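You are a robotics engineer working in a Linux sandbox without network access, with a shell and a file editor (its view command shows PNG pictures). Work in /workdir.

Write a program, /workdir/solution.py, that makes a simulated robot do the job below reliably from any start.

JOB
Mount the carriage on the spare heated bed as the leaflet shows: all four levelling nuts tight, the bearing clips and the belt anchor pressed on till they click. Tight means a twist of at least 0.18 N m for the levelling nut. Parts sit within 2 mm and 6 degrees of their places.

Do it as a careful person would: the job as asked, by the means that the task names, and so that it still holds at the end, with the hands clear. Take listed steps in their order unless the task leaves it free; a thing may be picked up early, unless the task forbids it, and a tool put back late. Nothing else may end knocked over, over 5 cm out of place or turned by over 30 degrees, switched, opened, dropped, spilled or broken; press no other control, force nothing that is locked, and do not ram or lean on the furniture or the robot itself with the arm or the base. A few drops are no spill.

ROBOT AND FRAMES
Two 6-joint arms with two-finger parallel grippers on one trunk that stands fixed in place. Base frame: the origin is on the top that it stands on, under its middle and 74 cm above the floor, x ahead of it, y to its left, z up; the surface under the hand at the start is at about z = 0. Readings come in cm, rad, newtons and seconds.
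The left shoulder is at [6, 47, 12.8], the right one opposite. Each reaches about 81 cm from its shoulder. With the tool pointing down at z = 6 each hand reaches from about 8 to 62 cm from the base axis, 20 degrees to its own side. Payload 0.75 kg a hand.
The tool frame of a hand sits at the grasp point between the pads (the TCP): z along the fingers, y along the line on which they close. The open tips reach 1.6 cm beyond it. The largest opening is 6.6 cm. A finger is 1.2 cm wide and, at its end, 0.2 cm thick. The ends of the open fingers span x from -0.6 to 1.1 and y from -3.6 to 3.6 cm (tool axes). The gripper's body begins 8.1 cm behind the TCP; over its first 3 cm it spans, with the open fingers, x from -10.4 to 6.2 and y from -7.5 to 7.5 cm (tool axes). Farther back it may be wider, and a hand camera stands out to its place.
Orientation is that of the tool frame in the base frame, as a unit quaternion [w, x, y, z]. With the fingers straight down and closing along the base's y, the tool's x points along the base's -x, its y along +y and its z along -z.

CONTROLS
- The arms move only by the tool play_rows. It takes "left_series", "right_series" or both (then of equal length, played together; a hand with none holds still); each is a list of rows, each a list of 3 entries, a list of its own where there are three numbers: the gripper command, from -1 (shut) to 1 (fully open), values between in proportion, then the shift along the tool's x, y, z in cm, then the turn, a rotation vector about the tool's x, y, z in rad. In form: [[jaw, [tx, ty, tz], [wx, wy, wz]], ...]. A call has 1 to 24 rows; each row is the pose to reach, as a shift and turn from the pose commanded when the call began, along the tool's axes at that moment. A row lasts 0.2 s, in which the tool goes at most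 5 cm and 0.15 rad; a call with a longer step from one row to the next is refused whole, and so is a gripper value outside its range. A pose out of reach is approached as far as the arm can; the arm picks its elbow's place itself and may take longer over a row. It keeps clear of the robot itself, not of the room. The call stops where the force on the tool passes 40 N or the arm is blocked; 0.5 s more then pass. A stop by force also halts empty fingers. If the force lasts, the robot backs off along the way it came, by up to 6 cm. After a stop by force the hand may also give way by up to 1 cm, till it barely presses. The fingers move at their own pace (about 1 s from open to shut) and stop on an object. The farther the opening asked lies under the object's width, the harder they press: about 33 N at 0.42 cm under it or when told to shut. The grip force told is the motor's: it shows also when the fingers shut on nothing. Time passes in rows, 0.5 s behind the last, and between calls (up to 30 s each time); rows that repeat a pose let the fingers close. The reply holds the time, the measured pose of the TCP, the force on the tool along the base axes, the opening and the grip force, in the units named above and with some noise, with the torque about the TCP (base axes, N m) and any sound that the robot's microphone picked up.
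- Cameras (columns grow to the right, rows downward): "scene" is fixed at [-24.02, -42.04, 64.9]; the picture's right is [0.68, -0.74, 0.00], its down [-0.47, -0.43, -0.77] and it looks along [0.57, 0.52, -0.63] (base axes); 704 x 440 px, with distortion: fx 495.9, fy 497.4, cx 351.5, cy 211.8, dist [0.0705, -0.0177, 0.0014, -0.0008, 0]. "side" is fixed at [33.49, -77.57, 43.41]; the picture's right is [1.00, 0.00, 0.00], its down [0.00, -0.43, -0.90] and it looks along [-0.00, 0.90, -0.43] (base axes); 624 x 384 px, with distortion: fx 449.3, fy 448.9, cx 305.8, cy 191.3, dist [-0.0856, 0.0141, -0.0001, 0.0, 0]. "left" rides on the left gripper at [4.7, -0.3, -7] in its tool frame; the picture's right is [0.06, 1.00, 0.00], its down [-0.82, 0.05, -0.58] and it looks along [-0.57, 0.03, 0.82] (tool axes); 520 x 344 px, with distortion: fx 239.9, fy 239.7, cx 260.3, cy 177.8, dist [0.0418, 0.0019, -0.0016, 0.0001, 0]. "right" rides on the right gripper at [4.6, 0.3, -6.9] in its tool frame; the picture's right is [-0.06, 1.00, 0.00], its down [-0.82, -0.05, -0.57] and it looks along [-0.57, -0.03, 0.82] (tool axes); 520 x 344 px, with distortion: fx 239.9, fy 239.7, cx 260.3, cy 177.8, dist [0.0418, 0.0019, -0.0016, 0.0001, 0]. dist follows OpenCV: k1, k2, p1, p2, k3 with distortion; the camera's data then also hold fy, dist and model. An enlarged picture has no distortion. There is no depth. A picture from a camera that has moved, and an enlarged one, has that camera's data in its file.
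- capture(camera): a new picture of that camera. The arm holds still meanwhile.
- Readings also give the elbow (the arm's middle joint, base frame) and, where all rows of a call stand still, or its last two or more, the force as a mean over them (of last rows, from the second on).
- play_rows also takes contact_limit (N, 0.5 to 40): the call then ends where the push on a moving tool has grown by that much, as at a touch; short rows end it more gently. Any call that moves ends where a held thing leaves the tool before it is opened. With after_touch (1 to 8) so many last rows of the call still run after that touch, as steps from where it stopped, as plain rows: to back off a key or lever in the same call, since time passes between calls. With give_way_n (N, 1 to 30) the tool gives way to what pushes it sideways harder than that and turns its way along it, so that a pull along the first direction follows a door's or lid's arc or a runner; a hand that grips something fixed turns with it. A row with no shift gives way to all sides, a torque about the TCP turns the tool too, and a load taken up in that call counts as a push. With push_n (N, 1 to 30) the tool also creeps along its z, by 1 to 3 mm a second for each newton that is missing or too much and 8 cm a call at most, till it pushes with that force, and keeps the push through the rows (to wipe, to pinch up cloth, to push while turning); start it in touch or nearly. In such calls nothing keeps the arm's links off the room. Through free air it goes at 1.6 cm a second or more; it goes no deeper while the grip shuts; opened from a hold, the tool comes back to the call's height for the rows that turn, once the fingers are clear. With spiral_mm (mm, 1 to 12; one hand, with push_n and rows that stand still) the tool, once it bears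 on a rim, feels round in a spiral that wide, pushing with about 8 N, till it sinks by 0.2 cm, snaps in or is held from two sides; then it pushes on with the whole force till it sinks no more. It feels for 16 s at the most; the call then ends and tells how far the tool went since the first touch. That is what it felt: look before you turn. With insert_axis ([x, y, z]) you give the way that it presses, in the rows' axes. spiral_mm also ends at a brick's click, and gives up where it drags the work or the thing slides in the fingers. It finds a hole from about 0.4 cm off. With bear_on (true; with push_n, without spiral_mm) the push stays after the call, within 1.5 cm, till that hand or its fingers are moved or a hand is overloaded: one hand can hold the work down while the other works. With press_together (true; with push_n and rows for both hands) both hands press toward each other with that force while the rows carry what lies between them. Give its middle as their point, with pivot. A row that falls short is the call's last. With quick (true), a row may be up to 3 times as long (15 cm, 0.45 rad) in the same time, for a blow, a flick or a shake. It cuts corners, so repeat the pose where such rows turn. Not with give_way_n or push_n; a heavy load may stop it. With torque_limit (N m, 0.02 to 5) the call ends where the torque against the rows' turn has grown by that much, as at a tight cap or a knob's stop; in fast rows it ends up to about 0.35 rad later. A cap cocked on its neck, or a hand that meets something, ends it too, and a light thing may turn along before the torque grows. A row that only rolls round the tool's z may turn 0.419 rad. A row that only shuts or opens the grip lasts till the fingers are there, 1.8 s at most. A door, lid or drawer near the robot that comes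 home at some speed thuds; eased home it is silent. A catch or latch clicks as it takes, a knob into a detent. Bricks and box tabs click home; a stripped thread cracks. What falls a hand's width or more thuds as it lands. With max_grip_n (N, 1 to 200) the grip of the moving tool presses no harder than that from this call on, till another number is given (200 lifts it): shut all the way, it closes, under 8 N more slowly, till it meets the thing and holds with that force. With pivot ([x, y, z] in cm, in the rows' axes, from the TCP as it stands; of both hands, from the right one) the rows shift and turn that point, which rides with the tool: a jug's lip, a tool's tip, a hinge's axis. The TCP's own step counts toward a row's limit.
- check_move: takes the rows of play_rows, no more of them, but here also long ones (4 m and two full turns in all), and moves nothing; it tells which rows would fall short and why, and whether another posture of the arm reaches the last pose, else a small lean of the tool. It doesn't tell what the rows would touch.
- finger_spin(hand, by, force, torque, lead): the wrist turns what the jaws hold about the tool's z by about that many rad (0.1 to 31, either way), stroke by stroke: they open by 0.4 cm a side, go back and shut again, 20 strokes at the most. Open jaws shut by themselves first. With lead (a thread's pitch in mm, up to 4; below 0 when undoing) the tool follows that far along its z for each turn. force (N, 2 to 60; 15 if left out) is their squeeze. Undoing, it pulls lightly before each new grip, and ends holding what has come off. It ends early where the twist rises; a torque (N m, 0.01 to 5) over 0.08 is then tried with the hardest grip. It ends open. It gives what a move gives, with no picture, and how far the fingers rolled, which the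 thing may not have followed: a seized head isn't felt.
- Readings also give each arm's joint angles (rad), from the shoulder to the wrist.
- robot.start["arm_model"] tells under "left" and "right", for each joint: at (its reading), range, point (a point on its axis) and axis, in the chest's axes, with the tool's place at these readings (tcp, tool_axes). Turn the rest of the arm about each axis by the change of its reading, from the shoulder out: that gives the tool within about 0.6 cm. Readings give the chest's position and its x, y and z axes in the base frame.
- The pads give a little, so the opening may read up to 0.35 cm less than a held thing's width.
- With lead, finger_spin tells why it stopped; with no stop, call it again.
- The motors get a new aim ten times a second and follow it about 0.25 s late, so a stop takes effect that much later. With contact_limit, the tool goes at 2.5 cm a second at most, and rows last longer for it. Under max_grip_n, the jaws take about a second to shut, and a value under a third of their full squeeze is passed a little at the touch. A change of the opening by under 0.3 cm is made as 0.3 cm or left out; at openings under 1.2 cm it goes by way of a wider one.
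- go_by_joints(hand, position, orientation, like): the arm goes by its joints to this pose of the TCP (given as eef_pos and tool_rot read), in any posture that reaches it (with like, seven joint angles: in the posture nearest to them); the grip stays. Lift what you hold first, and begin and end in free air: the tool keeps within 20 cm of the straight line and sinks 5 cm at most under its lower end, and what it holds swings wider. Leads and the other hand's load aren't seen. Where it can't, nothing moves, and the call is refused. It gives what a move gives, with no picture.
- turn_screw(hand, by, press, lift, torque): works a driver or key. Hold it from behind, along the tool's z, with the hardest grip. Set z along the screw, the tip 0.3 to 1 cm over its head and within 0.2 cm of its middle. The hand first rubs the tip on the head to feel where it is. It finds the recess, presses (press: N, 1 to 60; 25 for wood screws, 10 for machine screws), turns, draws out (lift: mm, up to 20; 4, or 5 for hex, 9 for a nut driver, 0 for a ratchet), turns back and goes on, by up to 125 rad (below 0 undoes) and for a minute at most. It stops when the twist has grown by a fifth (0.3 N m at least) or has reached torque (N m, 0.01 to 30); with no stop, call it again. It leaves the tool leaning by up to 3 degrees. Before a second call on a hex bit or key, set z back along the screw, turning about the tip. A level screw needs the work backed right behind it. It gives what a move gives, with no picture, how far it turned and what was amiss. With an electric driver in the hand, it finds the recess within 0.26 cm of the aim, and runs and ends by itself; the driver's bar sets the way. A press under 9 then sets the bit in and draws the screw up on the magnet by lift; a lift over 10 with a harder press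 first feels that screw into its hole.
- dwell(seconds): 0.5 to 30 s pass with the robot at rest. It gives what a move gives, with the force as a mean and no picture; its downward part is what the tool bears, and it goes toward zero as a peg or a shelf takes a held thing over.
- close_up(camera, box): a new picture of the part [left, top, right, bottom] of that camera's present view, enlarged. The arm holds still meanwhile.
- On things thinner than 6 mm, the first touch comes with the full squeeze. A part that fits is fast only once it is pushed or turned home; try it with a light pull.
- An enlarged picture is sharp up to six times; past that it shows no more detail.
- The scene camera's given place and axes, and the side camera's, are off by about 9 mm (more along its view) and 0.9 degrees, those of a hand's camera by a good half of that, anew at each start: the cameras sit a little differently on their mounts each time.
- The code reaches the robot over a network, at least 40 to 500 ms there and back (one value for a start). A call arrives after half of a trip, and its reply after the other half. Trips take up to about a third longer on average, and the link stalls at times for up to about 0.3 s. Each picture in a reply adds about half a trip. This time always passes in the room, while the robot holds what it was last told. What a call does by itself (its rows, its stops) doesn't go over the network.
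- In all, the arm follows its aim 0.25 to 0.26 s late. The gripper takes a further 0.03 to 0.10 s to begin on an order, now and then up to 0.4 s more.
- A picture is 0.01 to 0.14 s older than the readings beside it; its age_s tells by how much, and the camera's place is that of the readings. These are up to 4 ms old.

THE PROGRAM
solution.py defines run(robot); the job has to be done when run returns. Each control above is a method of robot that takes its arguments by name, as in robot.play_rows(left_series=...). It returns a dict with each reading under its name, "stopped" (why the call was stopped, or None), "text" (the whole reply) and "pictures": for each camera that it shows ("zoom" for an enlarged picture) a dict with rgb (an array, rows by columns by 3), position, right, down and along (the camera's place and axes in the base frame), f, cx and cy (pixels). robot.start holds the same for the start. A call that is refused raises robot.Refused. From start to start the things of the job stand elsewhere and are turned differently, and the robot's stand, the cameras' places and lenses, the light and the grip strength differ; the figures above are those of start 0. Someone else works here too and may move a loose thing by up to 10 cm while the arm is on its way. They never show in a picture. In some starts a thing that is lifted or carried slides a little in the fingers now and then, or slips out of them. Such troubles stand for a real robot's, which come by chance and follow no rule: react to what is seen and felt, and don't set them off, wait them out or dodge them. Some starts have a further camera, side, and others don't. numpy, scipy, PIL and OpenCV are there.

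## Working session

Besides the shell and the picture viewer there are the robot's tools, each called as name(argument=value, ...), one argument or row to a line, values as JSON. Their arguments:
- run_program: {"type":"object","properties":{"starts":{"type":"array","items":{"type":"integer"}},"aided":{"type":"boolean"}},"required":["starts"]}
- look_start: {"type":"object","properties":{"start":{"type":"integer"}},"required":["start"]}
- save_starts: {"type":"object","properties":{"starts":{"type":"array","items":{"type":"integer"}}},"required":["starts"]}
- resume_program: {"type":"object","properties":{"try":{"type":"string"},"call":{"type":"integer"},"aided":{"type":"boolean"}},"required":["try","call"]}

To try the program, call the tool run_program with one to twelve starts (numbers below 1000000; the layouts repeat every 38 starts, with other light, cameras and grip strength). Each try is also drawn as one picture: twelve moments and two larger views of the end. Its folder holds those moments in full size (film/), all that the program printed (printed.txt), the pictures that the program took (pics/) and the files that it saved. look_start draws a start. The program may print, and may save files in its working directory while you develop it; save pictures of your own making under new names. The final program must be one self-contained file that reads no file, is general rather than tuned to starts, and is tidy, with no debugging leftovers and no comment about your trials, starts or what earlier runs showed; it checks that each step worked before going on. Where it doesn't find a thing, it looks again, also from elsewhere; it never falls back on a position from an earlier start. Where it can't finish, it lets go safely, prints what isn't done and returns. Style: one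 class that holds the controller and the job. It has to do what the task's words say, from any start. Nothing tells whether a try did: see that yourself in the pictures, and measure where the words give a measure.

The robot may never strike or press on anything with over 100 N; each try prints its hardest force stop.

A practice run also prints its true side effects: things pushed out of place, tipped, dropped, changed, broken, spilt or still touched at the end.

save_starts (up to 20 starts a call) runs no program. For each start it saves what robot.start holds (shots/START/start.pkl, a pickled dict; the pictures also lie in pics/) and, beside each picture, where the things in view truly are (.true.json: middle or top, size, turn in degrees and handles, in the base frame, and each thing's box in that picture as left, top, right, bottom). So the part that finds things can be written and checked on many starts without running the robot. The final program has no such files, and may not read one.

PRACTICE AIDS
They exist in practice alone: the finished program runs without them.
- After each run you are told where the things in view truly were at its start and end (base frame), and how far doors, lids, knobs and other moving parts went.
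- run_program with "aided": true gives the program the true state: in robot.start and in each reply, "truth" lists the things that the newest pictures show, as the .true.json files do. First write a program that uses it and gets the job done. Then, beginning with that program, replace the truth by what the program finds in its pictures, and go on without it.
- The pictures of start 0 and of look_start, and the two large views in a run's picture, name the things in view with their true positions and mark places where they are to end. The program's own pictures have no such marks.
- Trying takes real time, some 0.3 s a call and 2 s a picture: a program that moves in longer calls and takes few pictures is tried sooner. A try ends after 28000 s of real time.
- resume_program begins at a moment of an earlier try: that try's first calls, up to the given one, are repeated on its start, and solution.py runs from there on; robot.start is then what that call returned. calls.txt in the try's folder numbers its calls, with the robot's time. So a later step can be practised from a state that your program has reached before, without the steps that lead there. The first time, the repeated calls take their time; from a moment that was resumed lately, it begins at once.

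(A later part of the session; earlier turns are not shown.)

View /workdir/v/a.png

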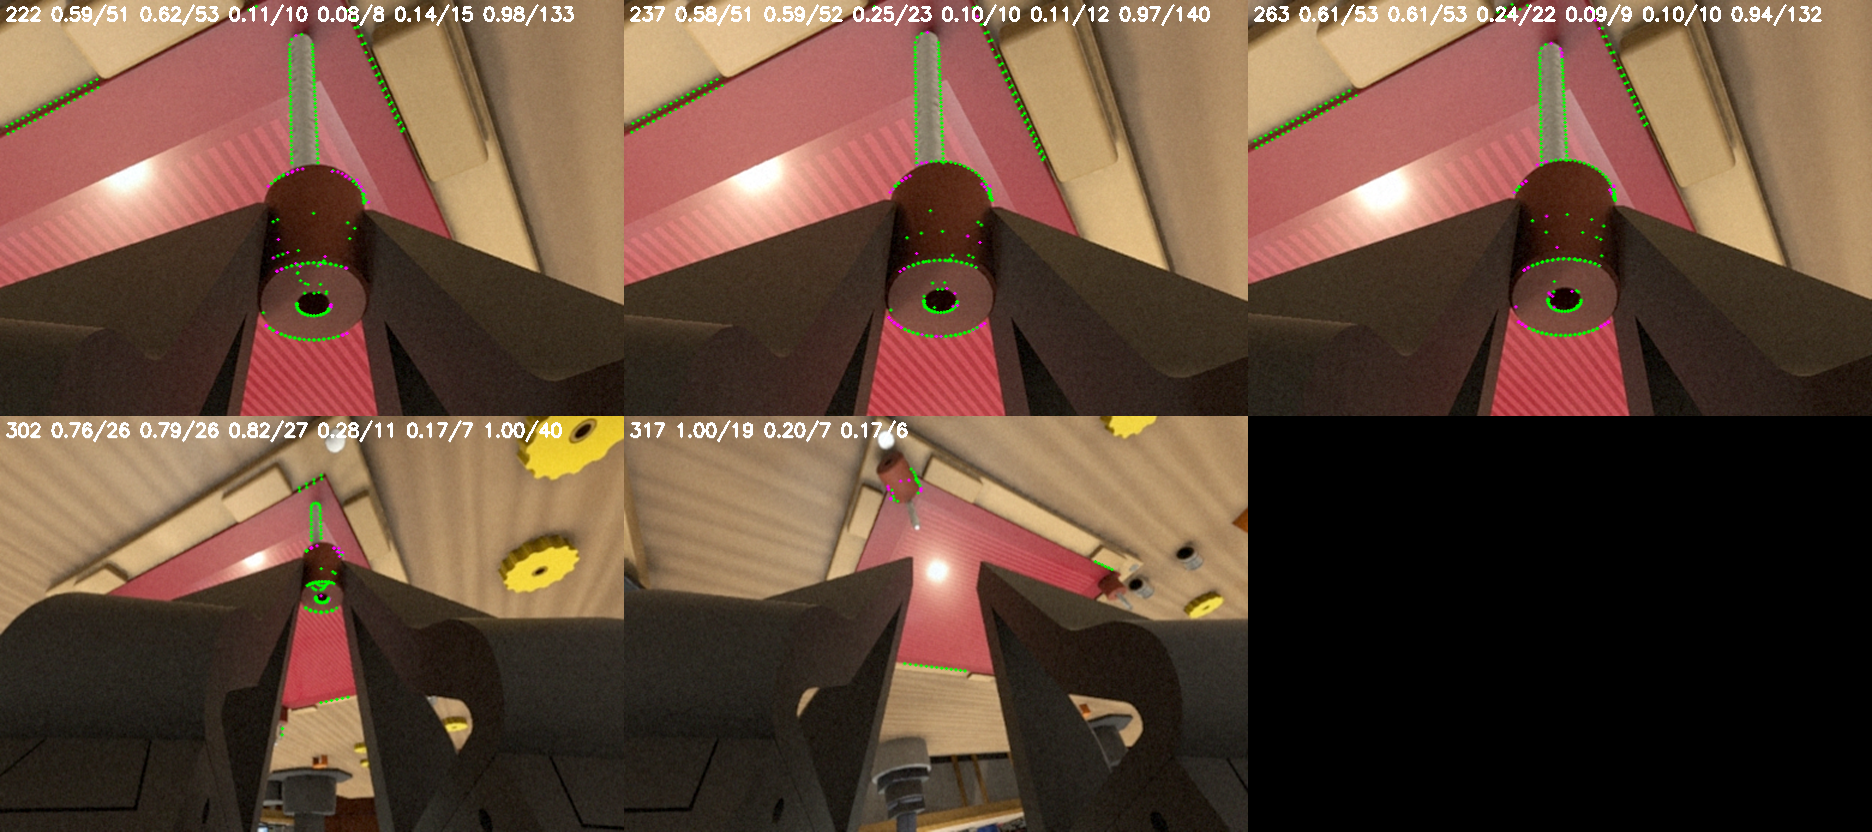

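```bash
cd /workdir; wc -l src/*; cat src/f_handle.py
```

```text
  172 src/a_geometry.py
  169 src/b_shapes.py
  401 src/c_vision.py
  462 src/d_control.py
   85 src/e_find.py
  319 src/f_handle.py
  272 src/g_place.py
 1880 total

    # ---- choosing grips

    def blocks(self, besides=None):
        """What stands on the table, as frames with their half sides, corner radii and heights."""
        out = [(self.bed, (12.4, 9.9), 0, 0.3)] + [(self.bed @ shift(x, y), (0, 0), 0.9, STUD_HEIGHT) for x, y in STUDS]
        for frame, parts in ((np.eye(4), self.parts), (self.bed, self.mounted)):
            out += [(frame @ part.pose, *block) for part in parts if part is not besides for block in part.rest.blocks]
        return out

    @staticmethod
    def grips(name, rest, direct):
        """Ways to hold a part, each with the tool's pose in the part's frame.

        A direct grip is for fitting the part, or for righting it if it has tipped over. Any other just moves it.
        """
        kind, skews, grips = KINDS[name], SKEWS[:1], []
        spins, leans, height = range(0, 360, 15) if rest.round else kind.spins, kind.leans, kind.height
        if not direct:
            spins = spins if rest.round else (rest.side, (rest.side + 180) % 360) if rest.righted else (0, 90, 180, 270)
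            skews = SKEWS[:1] if name == "nut" else SKEWS[:3] if rest.round else SKEWS
            leans, height = LEANS, max(0.3, rest.size[2] - 1.15)
        elif rest.righted:
            skews, spins, leans, height = SKEWS[::3], (rest.side,), (RIGHTING_LEAN,), rest.size[2] / 2 - 0.5
        for (turned, tipped), lean, spin in product(skews, leans, spins):
            tips = shift(z=height + 0.5 * abs(np.sin(lean * DEG)) + abs(tipped) / 60) @ turn(Z, spin * DEG)
            skew = tips @ turn(Z, turned * DEG) @ turn(X, tipped * DEG) @ inv(tips)
            cost = abs(lean) / 10 + (spin not in kind.spins) * (not rest.round) + abs(turned) / 4 + abs(tipped) / 4
            grips.append(Record(tool=skew @ tips @ turn(Y, lean * DEG) @ DOWN @ shift(-kind.pad, 0, -TIP[2]), skew=skew,
                                width=rest.size[0 if spin % 180 == 90 else 1], style=(lean, 0 if rest.round else spin),
                                height=height, deeper=0.15 if direct else height - 0.1, cost=cost))
        return grips

    def seat_grips(self, hand, kind, seat):
        """The fitting grips with which a hand can bring a part to a seat."""
        grips, costs = self.grips(kind, CARRIAGE if kind == "carriage" else RESTS[kind][0], True), {}
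        for grip in grips:
            if grip.style not in costs:
                place = self.best_turn(hand, kind, inv(grip.tool), self.bed @ seat)
                steady = place is not None and self.solve(hand, place @ grip.tool)[2] > STEADY_ELBOW
                costs[grip.style] = self.effort(hand, place @ grip.tool) if steady else np.inf
            grip.cost += costs[grip.style]
        return [grip for grip in grips if np.isfinite(grip.cost)]

    def reaches(self, hand, tool, opening, blocks=()):
        """Whether a hand can come down to a pose with room to spare."""
        above = shift(z=4) @ tool
        return (self.solve(hand, tool) is not None and self.solve(hand, above) is not None
                and self.clearance(tool, opening, blocks) > 0.2 and self.clearance(above, opening) > 0.2)

    def effort(self, hand, tool):
        """Prefers a wrist near the middle of its range and an arm that isn't stretched."""
        joints = self.solve(hand, tool)
        if joints is None:
            return np.inf
        return 0.2 * abs(joints[5]) + 0.5 * abs(joints[3]) + 5 * max(0, STEADY_ELBOW + 0.15 - joints[2])

    def failures_at(self, part):
        return [failure for failure in self.failures if length(failure.place - part.pose[:2, 3]) < 2.5]

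    def best_grip(self, hand, part, grips, blocks=None):
        """Of some grips, the one that is easiest where the part lies, or None."""
        blocks = self.blocks(part) if blocks is None else blocks
        near = [block for block in blocks if length(block[0][:2, 3] - part.pose[:2, 3]) < 14 + max(block[1])]
        best, failed = None, [(failure.hand, failure.style) for failure in self.failures_at(part)]
        for grip in grips:
            tool, opening = part.pose @ grip.tool, grip.width + JAW_GAP
            if (best is None or grip.cost < best.cost) and self.reaches(hand, tool, opening, near):
                cost = grip.cost + self.effort(hand, tool) + 2 * max(0, 0.7 - self.clearance(tool, opening, near))
                cost += 2 * len(failed) + 3 * failed.count((hand, grip.style))
                if best is None or cost < best.cost:
                    best = Record(**{**vars(grip), "cost": cost})
        return best

    def best_turn(self, hand, kind, offset, place):
        """Of the equal ways to set a held part at a place, an easy one in which the camera faces the work, or None."""
        def cost(way):
            tool = way @ inv(offset)
            return self.effort(hand, tool) + 0.07 * tool[:2, 0] @ (self.bed[:2, 3] - place[:2, 3])

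        ways = [place @ turn(Z, angle) for angle in KINDS[kind].turns]
        ways = [way for way in ways if self.reaches(hand, way @ shift(z=max(0, KINDS[kind].entry - 2)) @ inv(offset), 4)
                and np.isfinite(cost(way))]
        return min(ways, key=cost, default=None)

    # ---- picking up

    def set_jaws(self, hand, opening):
        arm = self.arms[hand]
        arm.opening = opening
        self.send(hand, [arm.command] * 2)

    def refit(self, view, part):
        """Fits a loose part closely in a picture. Tells whether it is there."""
        if part.kind == "carriage":
            fit = track_shape(view, part.rest.body, part.pose, (1, 1, 0.4, 0.08, 0.08, 0.1), (14, 10, 6, 4, 3, 2))
            found = fit.score > KINDS[part.kind].score and fit.count > 70
            part.pose = fit.pose if found else part.pose
            return found
        if part.kind == "bearing":
            starts = [Record(rest=rest, pose=find_bearing(view, part.pose, rest.round)) for rest in RESTS["bearing"]]
        else:
            starts = [guess for border in patches(view, part.kind)
                      for guess in guesses(view, border, part.kind, part.pose[2, 3])
                      if length(guess.pose[:2, 3] - part.pose[:2, 3]) < 2] + [Record(rest=part.rest, pose=part.pose)]
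        spread = (0.5, 0.5, 0.07, 0.004, 0.004, 0.3)
        fits = [(track_part(view, part.kind, start.rest.body, start.pose, spread, (10, 6, 3, 2)), start.rest)
                for start in starts if start.pose is not None]
        fit, rest = max(fits, key=lambda found: found[0].count * found[0].score, default=(None, None))
        if fit is None or fit.score < KINDS[part.kind].score + 0.05 * bool(rest.righted) or fit.count < 20:
            return False
        angle = 0 if rest.round else heading(fit.pose)
        if rest is part.rest and not rest.round and np.cos(angle - heading(part.pose)) < 0:
            angle += np.pi
        part.rest, part.pose = rest, shift(*fit.pose[:3, 3]) @ turn(Z, angle)
        return True

    def pick(self, hand, part, grips):
        """Takes a loose part with one of some grips, looking at it twice on the way. Tells whether it is held."""
        def find_again():
            if self.refit(self.look(hand, part.pose[:3, 3], 1 if rest is CARRIAGE else 2.5), part):
                self.say('found', part.kind, part.pose[:3, 3], part.rest.size) if part.rest.righted or rest.righted else 0
                return part.rest is rest
            self.look_for(hand, part)
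            return False

        arm, rest, grip = self.arms[hand], part.rest, self.best_grip(hand, part, grips)
        arm.opening = min(FULL_OPENING, grip.width + JAW_GAP)
        self.travel(hand, shift(z=4) @ part.pose @ grip.tool)
        grip = find_again() and self.best_grip(hand, part, grips)
        if not grip:
            return False
        tool = part.pose @ grip.tool
        arm.opening = min(FULL_OPENING, grip.width + JAW_GAP)
        if length(untwist(inv(self.tool(hand)) @ tool)[3:]) > 0.5:
            self.swing(hand, self.raised(hand, shift(z=4) @ tool, 0))
        self.line(hand, shift(z=rest.size[2] - grip.height + 0.7) @ tool)
        return (find_again() and self.reaches(hand, part.pose @ grip.tool, arm.opening)
                and self.grasp(hand, part, grip, self.blocks(part)))

    def grasp(self, hand, part, grip, blocks=()):
        """Comes down on a part among some blocks, shuts the jaws and lifts. Tells whether the hand holds it."""
        arm, tips = self.arms[hand], part.pose @ grip.tool @ shift(*TIP)
        self.hover(hand, part.pose @ grip.tool, 0.8)
        self.trim(hand, shift(*TIP), tips, 0.12, 0.03)
        self.level_tips(hand, tips[2, 3] - grip.deeper, tips[2, 3] + 0.22)
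        astray = apply(self.tool(hand), TIP) - tips[:3, 3]
        if (length(astray[:2]) > 0.55 or not -grip.deeper - 0.15 < astray[2] < 0.37
                or self.clearance(self.tool(hand), arm.opening, blocks) < 0):
            self.say('ASTRAY', astray, self.clearance(self.tool(hand), arm.opening, blocks))
            self.lift(hand, 4, blocks)
            return False
        offset = inv(self.tool(hand)) @ part.pose @ grip.skew
        if part.kind != "spacer":
            # A hard part is touched lightly first, so that it doesn't jump.
            self.set_jaws(hand, grip.width - 0.15)
        self.set_jaws(hand, 0)
        if abs(self.width(hand) - grip.width) > 0.45:
            self.say('missed', self.width(hand), grip.width)
            self.let_go(hand, blocks)
            return False
        self.forget(part)
        arm.held = Record(kind=part.kind, rest=part.rest, width=self.width(hand), grip=grip, origin=part.pose,
                          offset=shift(y=-offset[1, 3]) @ offset)
        self.say('picked', part.kind, part.pose[:3, 3], offset[:3, 3], self.width(hand), hand, grip.style, untwist(grip.skew)[3:] * 57, astray)
        self.lift(hand, 3, blocks)
        return True

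    def lift(self, hand, height, blocks=()):
        """Lifts the hand, drawing it away from a block that it is close to."""
        tool, width = self.tool(hand), self.width(hand)
        x, y = max(product((0, -1, 1), repeat=2),
                   key=lambda way: min(self.clearance(shift(*way, 1) @ tool, width, blocks), 1.2) - 0.1 * length(way))
        self.line(hand, shift(x, y, height) @ tool, speed=2 * height)

    def let_go(self, hand, blocks=()):
        self.arms[hand].held = None
        self.set_jaws(hand, self.width(hand) + 1)
        self.lift(hand, 4, blocks)

    def free_spots(self):
        """Places on the bare table with room round them, those between the two arms first."""
        bare = cv2.erode(self.bare.astype(np.uint8), np.ones((5, 5)))
        spots = np.array([(x, y, 0) for x in range(12, 50, 2) for y in range(-24, 40, 2) if bare[x + 90, y + 90]])
        for frame, half, radius, _ in self.blocks():
            spots = spots[beside(apply(inv(frame), spots), half) > radius + 4]
        return spots[np.argsort(length(spots - (18, 0, 0)))]

    def best_spot(self, hand, offset, takers):
        """Where a hand can put down a part, if possible so that one of the takers' grips gets it from there."""
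        options, blocks = [], self.blocks()
        for spot, angle in product(self.free_spots()[:100], np.arange(0, 360, 30) * DEG):
            part = Record(pose=shift(*spot) @ turn(Z, angle))
            if self.reaches(hand, part.pose @ inv(offset), 4.5, blocks):
                grips = [self.best_grip(taker, part, grips) for taker, grips in takers.items()]
                cost = min((grip.cost for grip in grips if grip), default=50)
                options.append((cost + self.effort(hand, part.pose @ inv(offset)), part.pose))
            if sum(cost < 50 or not takers for cost, _ in options) > 15:
                break
        return min(options, key=lambda option: option[0], default=(0, self.arms[hand].held.origin))[1]

    def carry_level(self, hand, start, goal):
        """Takes the carriage to or from the bed, turning it only over the bed, where its corners have room."""
        offset, (x, y) = self.arms[hand].held.offset, self.bed[:2, 3]
        if self.tool("right")[1, 3] > -42:
            self.park("right")
        ends = []
        for end in (start, goal):
            stops = [end[:2, 3], (x, end[1, 3]), (x, y)] if abs(end[1, 3] - y) > 5 else [(x, y)]
            ends.append([shift(*stop, self.bed[2, 3] + 7.5) @ turn(Z, heading(end)) @ inv(offset) for stop in stops])
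        for tool in ends[0]:
            self.line(hand, tool)
        self.swing(hand, self.raised(hand, ends[1][-1], 0))
        for tool in ends[1][-2::-1]:
            self.line(hand, tool)
        self.line(hand, goal @ inv(offset), speed=6)

    def put_down(self, hand, takers):
        """Sets the held part down: the carriage on its stand, any other where one of the takers' grips can get it."""
        held = self.arms[hand].held
        for _ in range(4):
            if held.rest is CARRIAGE:
                place = held.origin
                self.carry_level(hand, self.tool(hand) @ held.offset, shift(z=2) @ place)
            else:
                place = self.best_spot(hand, held.offset, takers)
                self.travel(hand, shift(z=3) @ place @ inv(held.offset))
            self.hover(hand, place @ inv(held.offset), 0.7)
            if self.feel_down(hand, held.offset, place[2, 3] - 0.2) < 0.7:
                break
            self.say('NO ROOM', place[:3, 3])
            self.bare[tuple(np.searchsorted(GRID, place[:2, 3]))] = False
        self.relax(hand)
        landed = self.tool(hand) @ held.offset
        self.parts.append(Record(kind=held.kind, rest=held.rest, range=0,
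                                 pose=shift(*landed[:2, 3], place[2, 3]) @ turn(Z, heading(landed))))
        self.let_go(hand)

    def fetch(self, kind, seat):
        """Gets a part into a hand that can bring it to a seat, by way of the table if need be. Gives that hand."""
        def direct(hand, rest):
            return self.grips(kind, rest, True) if rest.righted else fitting[hand]

        def moving(_, rest):
            return [] if rest is CARRIAGE else self.grips(kind, rest, False)

        def easiest(grips_of, failures):
            options = [(self.best_grip(hand, part, grips_of(hand, part.rest)), hand, part, grips_of)
                       for hand, part in product(SIDE, self.loose(kind)) if len(self.failures_at(part)) <= failures]
            return min((option for option in options if option[0]),
                       key=lambda option: option[0].cost + (option[1] == "left"), default=None)

        fitting = {hand: self.seat_grips(hand, kind, seat) for hand in SIDE}
        for _ in range(18):
            option = easiest(direct, 0) or easiest(moving, 2) or easiest(direct, 3)
            if option is None:
                self.say('SEARCH', kind)
                self.failures = []
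                if kind == "carriage":
                    self.find_carriage()
                else:
                    self.take_stock([view for hand in SIDE for view in self.survey(hand)])
                continue
            grip, hand, part, grips_of = option
            attempt = Record(place=part.pose[:2, 3], hand=hand, style=grip.style)
            if not self.pick(hand, part, grips_of(hand, part.rest)):
                self.failures.append(attempt)
                continue
            self.failures, held = [], self.arms[hand].held
            if grips_of is direct:
                if not held.rest.righted:
                    return hand
                held.offset, held.rest = held.offset @ held.rest.frame @ inv(held.rest.righted.frame), held.rest.righted
            self.put_down(hand, {taker: direct(taker, held.rest) for taker in SIDE})
        raise RuntimeError(f"no {kind} could be picked up")

    # ---- guiding a part home

    def see_held(self, hand, view):
        """Measures how the held part sits in the fingers, where it may have slid down, and hides it in the picture."""
        def merit(fit):
            change = untwist(inv(prior) @ fit.pose)
            return fit.score - 0.1 * length(change[:3]) - 1.7 * length(change[3:5])

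        held = self.arms[hand].held
        prior = view.tool @ held.offset
        starts = [(0, 0.03, (14, 8, 4, 2))] + [(slid, 0.01, (6, 3, 2)) for slid in (0, 0.25, 0.5, 0.8)]
        fit = max((track_part(view, held.kind, held.rest.body, shift(z=-slid) @ prior,
                              (0.15, 0.15, 0.1, tip, tip, 0.05), reaches) for slid, tip, reaches in starts), key=merit)
        if fit.score > KINDS[held.kind].score:
            held.offset = inv(view.tool) @ fit.pose
        self.say('held %.2f' % fit.score)
        view.free = view.free & ~silhouette(view, view.tool @ held.offset, held.rest.hulls, 4)

    def work_shape(self, kind):
        """What guides a kind of part to its seat, before all else that is mounted so far, in the bed's frame."""
        guides, backdrop = list(SOLIDS["bed"]), list(SOLIDS["nest"])
        if kind in ("bearing", "clip", "anchor"):
            guides, backdrop = [], guides + backdrop
        for part in self.mounted:
            solids = [solid for solid in moved(part.pose, part.rest.solids) if solid[2] not in ("hole", "wood")]
            guiding = part.kind == "spacer" if kind == "carriage" else part.kind == "carriage"
            (guides if guiding else backdrop).extend(solids)
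        return shape(guides, backdrop)

    def gauge(self, hand, work, zooms=(1, 2.5)):
        """Sees the held part and the work in the same pictures. Gives the work's pose as this hand sees it."""
        held = self.arms[hand].held
        prior, spread = self.bed, np.array((0.3, 0.3, 0.2, 0.01, 0.01, 0.01))
        if held.kind == "spacer":
            spread = np.array((0.2, 0.2, 0.02, 0.002, 0.002, 0.006))
        for zoom in (1,) if held.rest is CARRIAGE else zooms:
            view = self.look(hand, (self.tool(hand) @ held.offset)[:3, 3], zoom)
            self.see_held(hand, view)
            fit = track_shape(view, self.work_shape(held.kind), prior, spread, (10, 6, 3, 2), work)
            self.say('gauge %.2f/%d' % (fit.score, fit.count), untwist(inv(self.bed) @ fit.pose) * [1, 1, 1, 57, 57, 57], held.offset[:3, 3], held.offset[2, :2] * 57)
            if fit.score > 0.5:
                work, prior, spread = fit.pose, fit.pose, spread / 10
        return work
```

```bash
cd /workdir; cat src/g_place.py
```

```text
    def engage(self, hand, seat):
        """Brings the held part into its seat, and presses it on if it snaps. Gives the seat's pose, or None."""
        held = self.arms[hand].held
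        kind, clicks = KINDS[held.kind], self.clicks
        place = self.best_turn(hand, held.kind, held.offset, self.bed @ seat)
        if place is None:
            return None
        seat, level = inv(self.bed) @ place, kind.entry
        if held.rest is CARRIAGE:
            self.carry_level(hand, self.tool(hand) @ held.offset, place @ shift(z=level + 2))
        else:
            self.travel(hand, place @ shift(z=level + 2.2) @ inv(held.offset))
        work = self.gauge(hand, self.bed, (1,))
        self.hover(hand, work @ seat @ shift(z=level) @ inv(held.offset), 0.8)
        # The odds of where the seat truly is, as seen from where the pictures put it. Each miss lowers them there.
        offsets = np.array(list(product(np.arange(-0.4, 0.41, 0.02), repeat=2)))
        bias = CLIP_BIAS * (held.kind == "clip") * inv(held.offset)[:2, 0]
        odds = (1 + (length(offsets + bias) / 0.12) ** 2) ** -1.5
        for _ in range(14):
            work = self.gauge(hand, work)
            place = work @ seat @ shift(*offsets[odds.argmax()])
            self.trim(hand, held.offset, place @ shift(z=level), 0.04, 0.1 if held.rest.round else 0.005)
            height = self.feel_down(hand, held.offset, place[2, 3] + kind.inside - 0.12) + kind.inside - 0.12
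            self.say('stop %.2f' % height, offsets[odds.argmax()], self.tool(hand)[:3, :3].T @ ((self.tool(hand) @ held.offset)[:3, 3] - (work @ seat)[:3, 3]))
            if height < kind.inside and (not kind.snaps or self.snap_on(hand, clicks)):
                return work @ seat
            landed = (inv(work @ seat) @ self.tool(hand) @ held.offset)[:2, 3]
            play = kind.play[::-1] if height > kind.entry + 0.1 else kind.play
            odds *= 1 - 0.8 * np.exp(-length((offsets - landed) / play) ** 2)
            level = np.clip(height, kind.entry - 0.15, kind.entry + 0.3)
            self.sink(hand, min(height - level, 0) - 0.55)
            self.relax(hand)
        self.line(hand, shift(z=3) @ self.tool(hand), speed=6)
        return None

    def snap_on(self, hand, clicks):
        """Presses the held part harder and harder. Tells whether more than so many clicks have been heard by then."""
        for force in (10, 16, 22, 27, 31, 34):
            if self.clicks == clicks:
                self.press(hand, force)
                self.say('press', force, (self.tool(hand) @ self.arms[hand].held.offset)[:3, 3], self.state[hand + '_wrist_force'], self.clicks - clicks)
        self.relax(hand)
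        return self.clicks > clicks

    def level_tips(self, hand, low, high):
        """Brings the open fingertips between two heights."""
        for _ in range(6):
            height = apply(self.tool(hand), TIP)[2]
            if low < height < high:
                return
            if height > high:
                self.feel_down(hand, shift(*TIP), high - 0.15, 0.15)
            else:
                self.sink(hand, height - min(high, low + 0.4))
            self.relax(hand)

    def grip_nut(self, hand, nut, place):
        """Takes a new hold of a nut on its stud, with the wrist wound back. Gives the nut's pose, or None."""
        for _ in range(6):
            self.set_jaws(hand, NUT_OPENING)
            plate = self.bed[2, 3] + PLATE_HEIGHT + (0.3 if self.joints(hand)[2] > STEADY_ELBOW else 0.7)
            self.level_tips(hand, plate, plate + 4)
            if abs(self.joints(hand)[5] - SIDE[hand] * ROLL) > 0.05:
                self.roll(hand, -ROLL)
            view = self.look(hand, place[:3, 3], 2)
            seen = self.sight(view, nut, place)
            if seen is None:
                nearby = Record(kind="nut", rest=nut.rest, pose=place)
                place = nearby.pose if self.refit(view, nearby) else place
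                continue
            place = shift(*seen[:3, 3])
            goal = shift(*seen[:2, 3], seen[2, 3] + 0.4) @ turn(Z, heading(self.tool(hand))) @ turn(X, np.pi)
            self.trim(hand, shift(0.28, 0, TIP[2]), goal, 0.1, 0.1)
            self.level_tips(hand, seen[2, 3] + 0.25, seen[2, 3] + 0.6)
            self.set_jaws(hand, 0)
            self.say('  grip', (inv(self.tool(hand)) @ place)[:3, 3], self.width(hand))
            if 3 < self.width(hand) < 3.5 and 0.17 < apply(self.tool(hand), TIP)[2] - seen[2, 3] < 0.68:
                return place
        return None

    def tighten(self, hand, place):
        """Turns a gripped nut on in small steps, up to TWIST. Gives the greatest twist that it has taken.

        A twist doesn't count if the fingertips have come so low that they may have caught on the carriage.
        """
        twists = []
        for angle in np.arange(0.12, 1.3, 0.12):
            self.roll(hand, angle - ROLL, 0.07)
            torque = self.send(hand, [self.arms[hand].command] * 4)[hand + "_wrist_torque"][2]
            lag = abs(self.joints(hand)[5] - self.arms[hand].command[5])
            twists.append((torque + WRIST_STIFFNESS * lag) / 2 - WRIST_FRICTION)
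            if twists[-1] > TWIST or twists[-1] < max(twists) - 0.2 or self.width(hand) < 3.1:
                break
        self.say('tighten', np.array(twists), torque, lag, self.width(hand), apply(self.tool(hand), TIP)[2] - place[2, 3])
        return max(twists) if apply(self.tool(hand), TIP)[2] > place[2, 3] + 0.1 else 0

    def screw_down(self, nut):
        """Screws a nut tight with the hand that is less stretched there. Tells whether it is on its stud."""
        place = self.bed @ nut.pose @ shift(z=0.4)
        tools = [place @ grip.tool for grip in self.grips("nut", nut.rest, True) if grip.style[0] == 0]
        options = [(hand, self.solve(hand, tool), tool) for hand, tool in product(SIDE, tools)]
        hand, _, tool = max((option for option in options if option[1] is not None),
                            key=lambda option: option[1][2] + SIDE[option[0]] * option[1][5] / 10)
        for _ in range(3):
            self.arms[hand].opening = NUT_OPENING
            self.travel(hand, shift(z=2.5) @ tool)
            self.hover(hand, tool, 1.2)
            if self.wind(hand, nut, place):
                return True
            if self.misfit(hand, nut) is None:
                return False
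        raise RuntimeError("a nut stays loose on its stud")

    def wind(self, hand, nut, place):
        """Turns a nut down its stud, stroke by stroke, and lets it go. Tells whether it is tight."""
        seated, twist, lowest = False, 0, None
        for stroke in range(24):
            place = self.grip_nut(hand, nut, place)
            if place is None:
                break
            if lowest is not None and place[2, 3] > lowest[2, 3] + 0.3:
                place = self.reseat_bed(hand, place, lowest @ turn(Z, 2.4 * stroke) @ shift(0.1))
                continue
            lowest = place
            if seated:
                twist = self.tighten(hand, place)
                seated = twist > 0.1
                if twist > TWIST:
                    break
            else:
                # A light push keeps the turning hand from lifting the bed out of its nest.
                self.press(hand, 1.5)
                reply = self.roll(hand, ROLL, torque_limit=0.12)
                seated = "torque" in (reply["stopped"] or "")
                self.say('stroke', seated, (inv(self.tool(hand)) @ place)[:3, 3], self.joints(hand)[5].round(2), self.width(hand), reply[hand + '_wrist_torque'])
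                self.relax(hand)
        self.let_go(hand)
        return twist > TWIST

    def reseat_bed(self, hand, place, home):
        """Guides a bed that rides on the rim of its nest back in, by a gripped nut. Gives the nut's new pose."""
        offset = inv(self.tool(hand)) @ place
        self.say('RIDING', place[:3, 3] - home[:3, 3])
        self.sink(hand, -0.15)
        self.trim(hand, offset, shift(*home[:2, 3], (self.tool(hand) @ offset)[2, 3]), 0.05, 0.1)
        self.feel_down(hand, offset, home[2, 3] - 0.1)
        self.relax(hand)
        return shift(*(self.tool(hand) @ offset)[:3, 3])

    def sight(self, view, part, place):
        """Where a picture shows a part that should be on the work at about a place, or None."""
        others = [solid for other in self.mounted for solid in moved(inv(part.pose) @ other.pose, other.rest.solids)]
        body = shape(part.rest.solids, others + moved(inv(part.pose), SOLIDS["bed"]))
        # A bearing that has caught on a stop of its cradle shows that by its slant.
        turns = (0.15, 0.001, 0.01) if part.kind == "bearing" else (0.03, 0.03, 0.03)
        fit = max((track_part(view, part.kind, body, place, (0.3, 0.3, 0.15, *turns), reaches)
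                   for reaches in ((4, 3, 2), (14, 8, 4, 2))), key=lambda fit: fit.count)
        self.say('sight', part.kind, '%.2f/%d' % (fit.score, fit.count), untwist(inv(self.bed @ part.pose) @ fit.pose) * [1, 1, 1, 57, 57, 57])
        found = fit.score > 0.7 * KINDS[part.kind].score and length(fit.pose[:3, 3] - place[:3, 3]) < 0.7
        return fit.pose if found else None

    def misfit(self, hand, part):
        """The shift and turn of a part from its seat, seen against the work round it; None if it isn't there."""
        seat = self.bed @ part.pose
        for zoom in (1, 1, 1) if part.rest is CARRIAGE else (1.5, 2.5, 1):
            view = self.look(hand, seat[:3, 3], zoom)
            around = Record(**{**vars(view), "free": view.free & ~silhouette(view, seat, part.rest.hulls, 8)})
            work = track_shape(around, self.work_shape(part.kind), self.bed, (0.3, 0.3, 0.15, 0.01, 0.01, 0.01),
                               (10, 6, 3, 2))
            place = (work.pose if work.score > 0.5 else self.bed) @ part.pose
            seen = self.sight(view, part, place)
            if seen is not None:
                error = untwist(inv(place) @ seen)
                self.say('misfit', part.kind, '%.2f/%d' % (work.score, work.count), error * [1, 1, 1, 57, 57, 57])
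                return error
            self.line(hand, shift(z=1) @ self.tool(hand) @ turn(Z, 0.3))
        return None

    def make_fast(self, hand, part):
        """Tells whether a part that has been let go sits as it should: a nut tight, and any other in its place."""
        if part.kind == "nut":
            return self.screw_down(part)
        if KINDS[part.kind].snaps:
            return True
        error = self.misfit(hand, part)
        return (error is not None and (np.abs(error[:3]) < KINDS[part.kind].leeway).all()
                and tilt(twist(error)) < 3.3 * DEG)

    def fit_part(self, hand, seat):
        """Puts the held part in its seat. Tells whether it sits there; if not, it goes back on the table."""
        held = self.arms[hand].held
        place = self.engage(hand, seat)
        if place is not None:
            if held.kind in ("spacer", "carriage"):
                self.line(hand, place @ shift(z=0.5) @ inv(held.offset), speed=4)
            if held.kind in ("carriage", "nut"):
                self.feel_down(hand, held.offset, place[2, 3] - 0.3)
            self.relax(hand)
            self.let_go(hand)
            part = Record(kind=held.kind, rest=held.rest, pose=seat)
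            if self.make_fast(hand, part):
                self.say('== fitted', held.kind)
                self.mounted.append(part)
                return True
            self.say('AMISS', held.kind)
            part.pose, held.grip.tool, held.grip.skew = place, inv(held.offset), np.eye(4)
            if held.kind == "nut" or not self.grasp(hand, part, held.grip):
                self.look_for(hand, part)
                return False
            self.arms[hand].held.origin = held.origin
        self.say('SET ASIDE', held.kind)
        self.put_down(hand, {})
        return False

    # ---- the job

    def mount_part(self, kind, seat):
        for _ in range(6):
            try:
                if self.fit_part(self.fetch(kind, seat), seat):
                    return
            except InterruptedError as slip:
                self.say('SLIP', slip)
                hand = next(hand for hand, arm in self.arms.items() if arm.held)
                part = Record(kind=kind, pose=self.tool(hand) @ self.arms[hand].held.offset)
                self.let_go(hand)
                self.look_for(hand, part)
        raise RuntimeError(f"a {kind} could not be fitted")

    def prepare(self):
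        """Calibrates both arms and finds the parts."""
        for hand in SIDE:
            self.resync(hand)
        self.park("right")
        self.find_bed()
        views = []
        for hand in SIDE:
            self.calibrate(hand)
            self.adjust()
            views += self.survey(hand)
            if hand == "left":
                self.find_carriage()
        self.take_stock(views)
        self.say(self.bed[:3, 3], [(p.kind[:2], *p.pose[:2, 3].round(1).tolist()) for p in self.parts])

    def clear_hands(self):
        """Sets down what the hands still hold, and takes them out of the way."""
        for hand, arm in sorted(self.arms.items(), key=lambda item: self.tool(item[0])[2, 3]):
            try:
                if arm.held:
                    self.line(hand, shift(z=3) @ self.tool(hand), speed=6)
                    self.put_down(hand, {})
                elif self.width(hand) > arm.opening + 0.5:
                    self.let_go(hand)
                self.park(hand)
            except (InterruptedError, self.robot.Refused) as trouble:
                arm.held = None
                print(f"The {hand} hand could not be cleared: {trouble}")

    def work(self):
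        """Does the whole job, or as much of it as can be done, and ends with the hands clear."""
        try:
            self.prepare()
            for kind, seats in STEPS.items():
                for seat in seats:
                    self.mount_part(kind, seat)
        except (RuntimeError, ValueError, self.robot.Refused) as trouble:
            self.say(traceback.format_exc())
            missing = [kind for kind, seats in STEPS.items() for _ in seats][len(self.mounted):]
            print(f"Not done: {trouble}. Still to be mounted: {', '.join(missing)}.")
        self.clear_hands()
```

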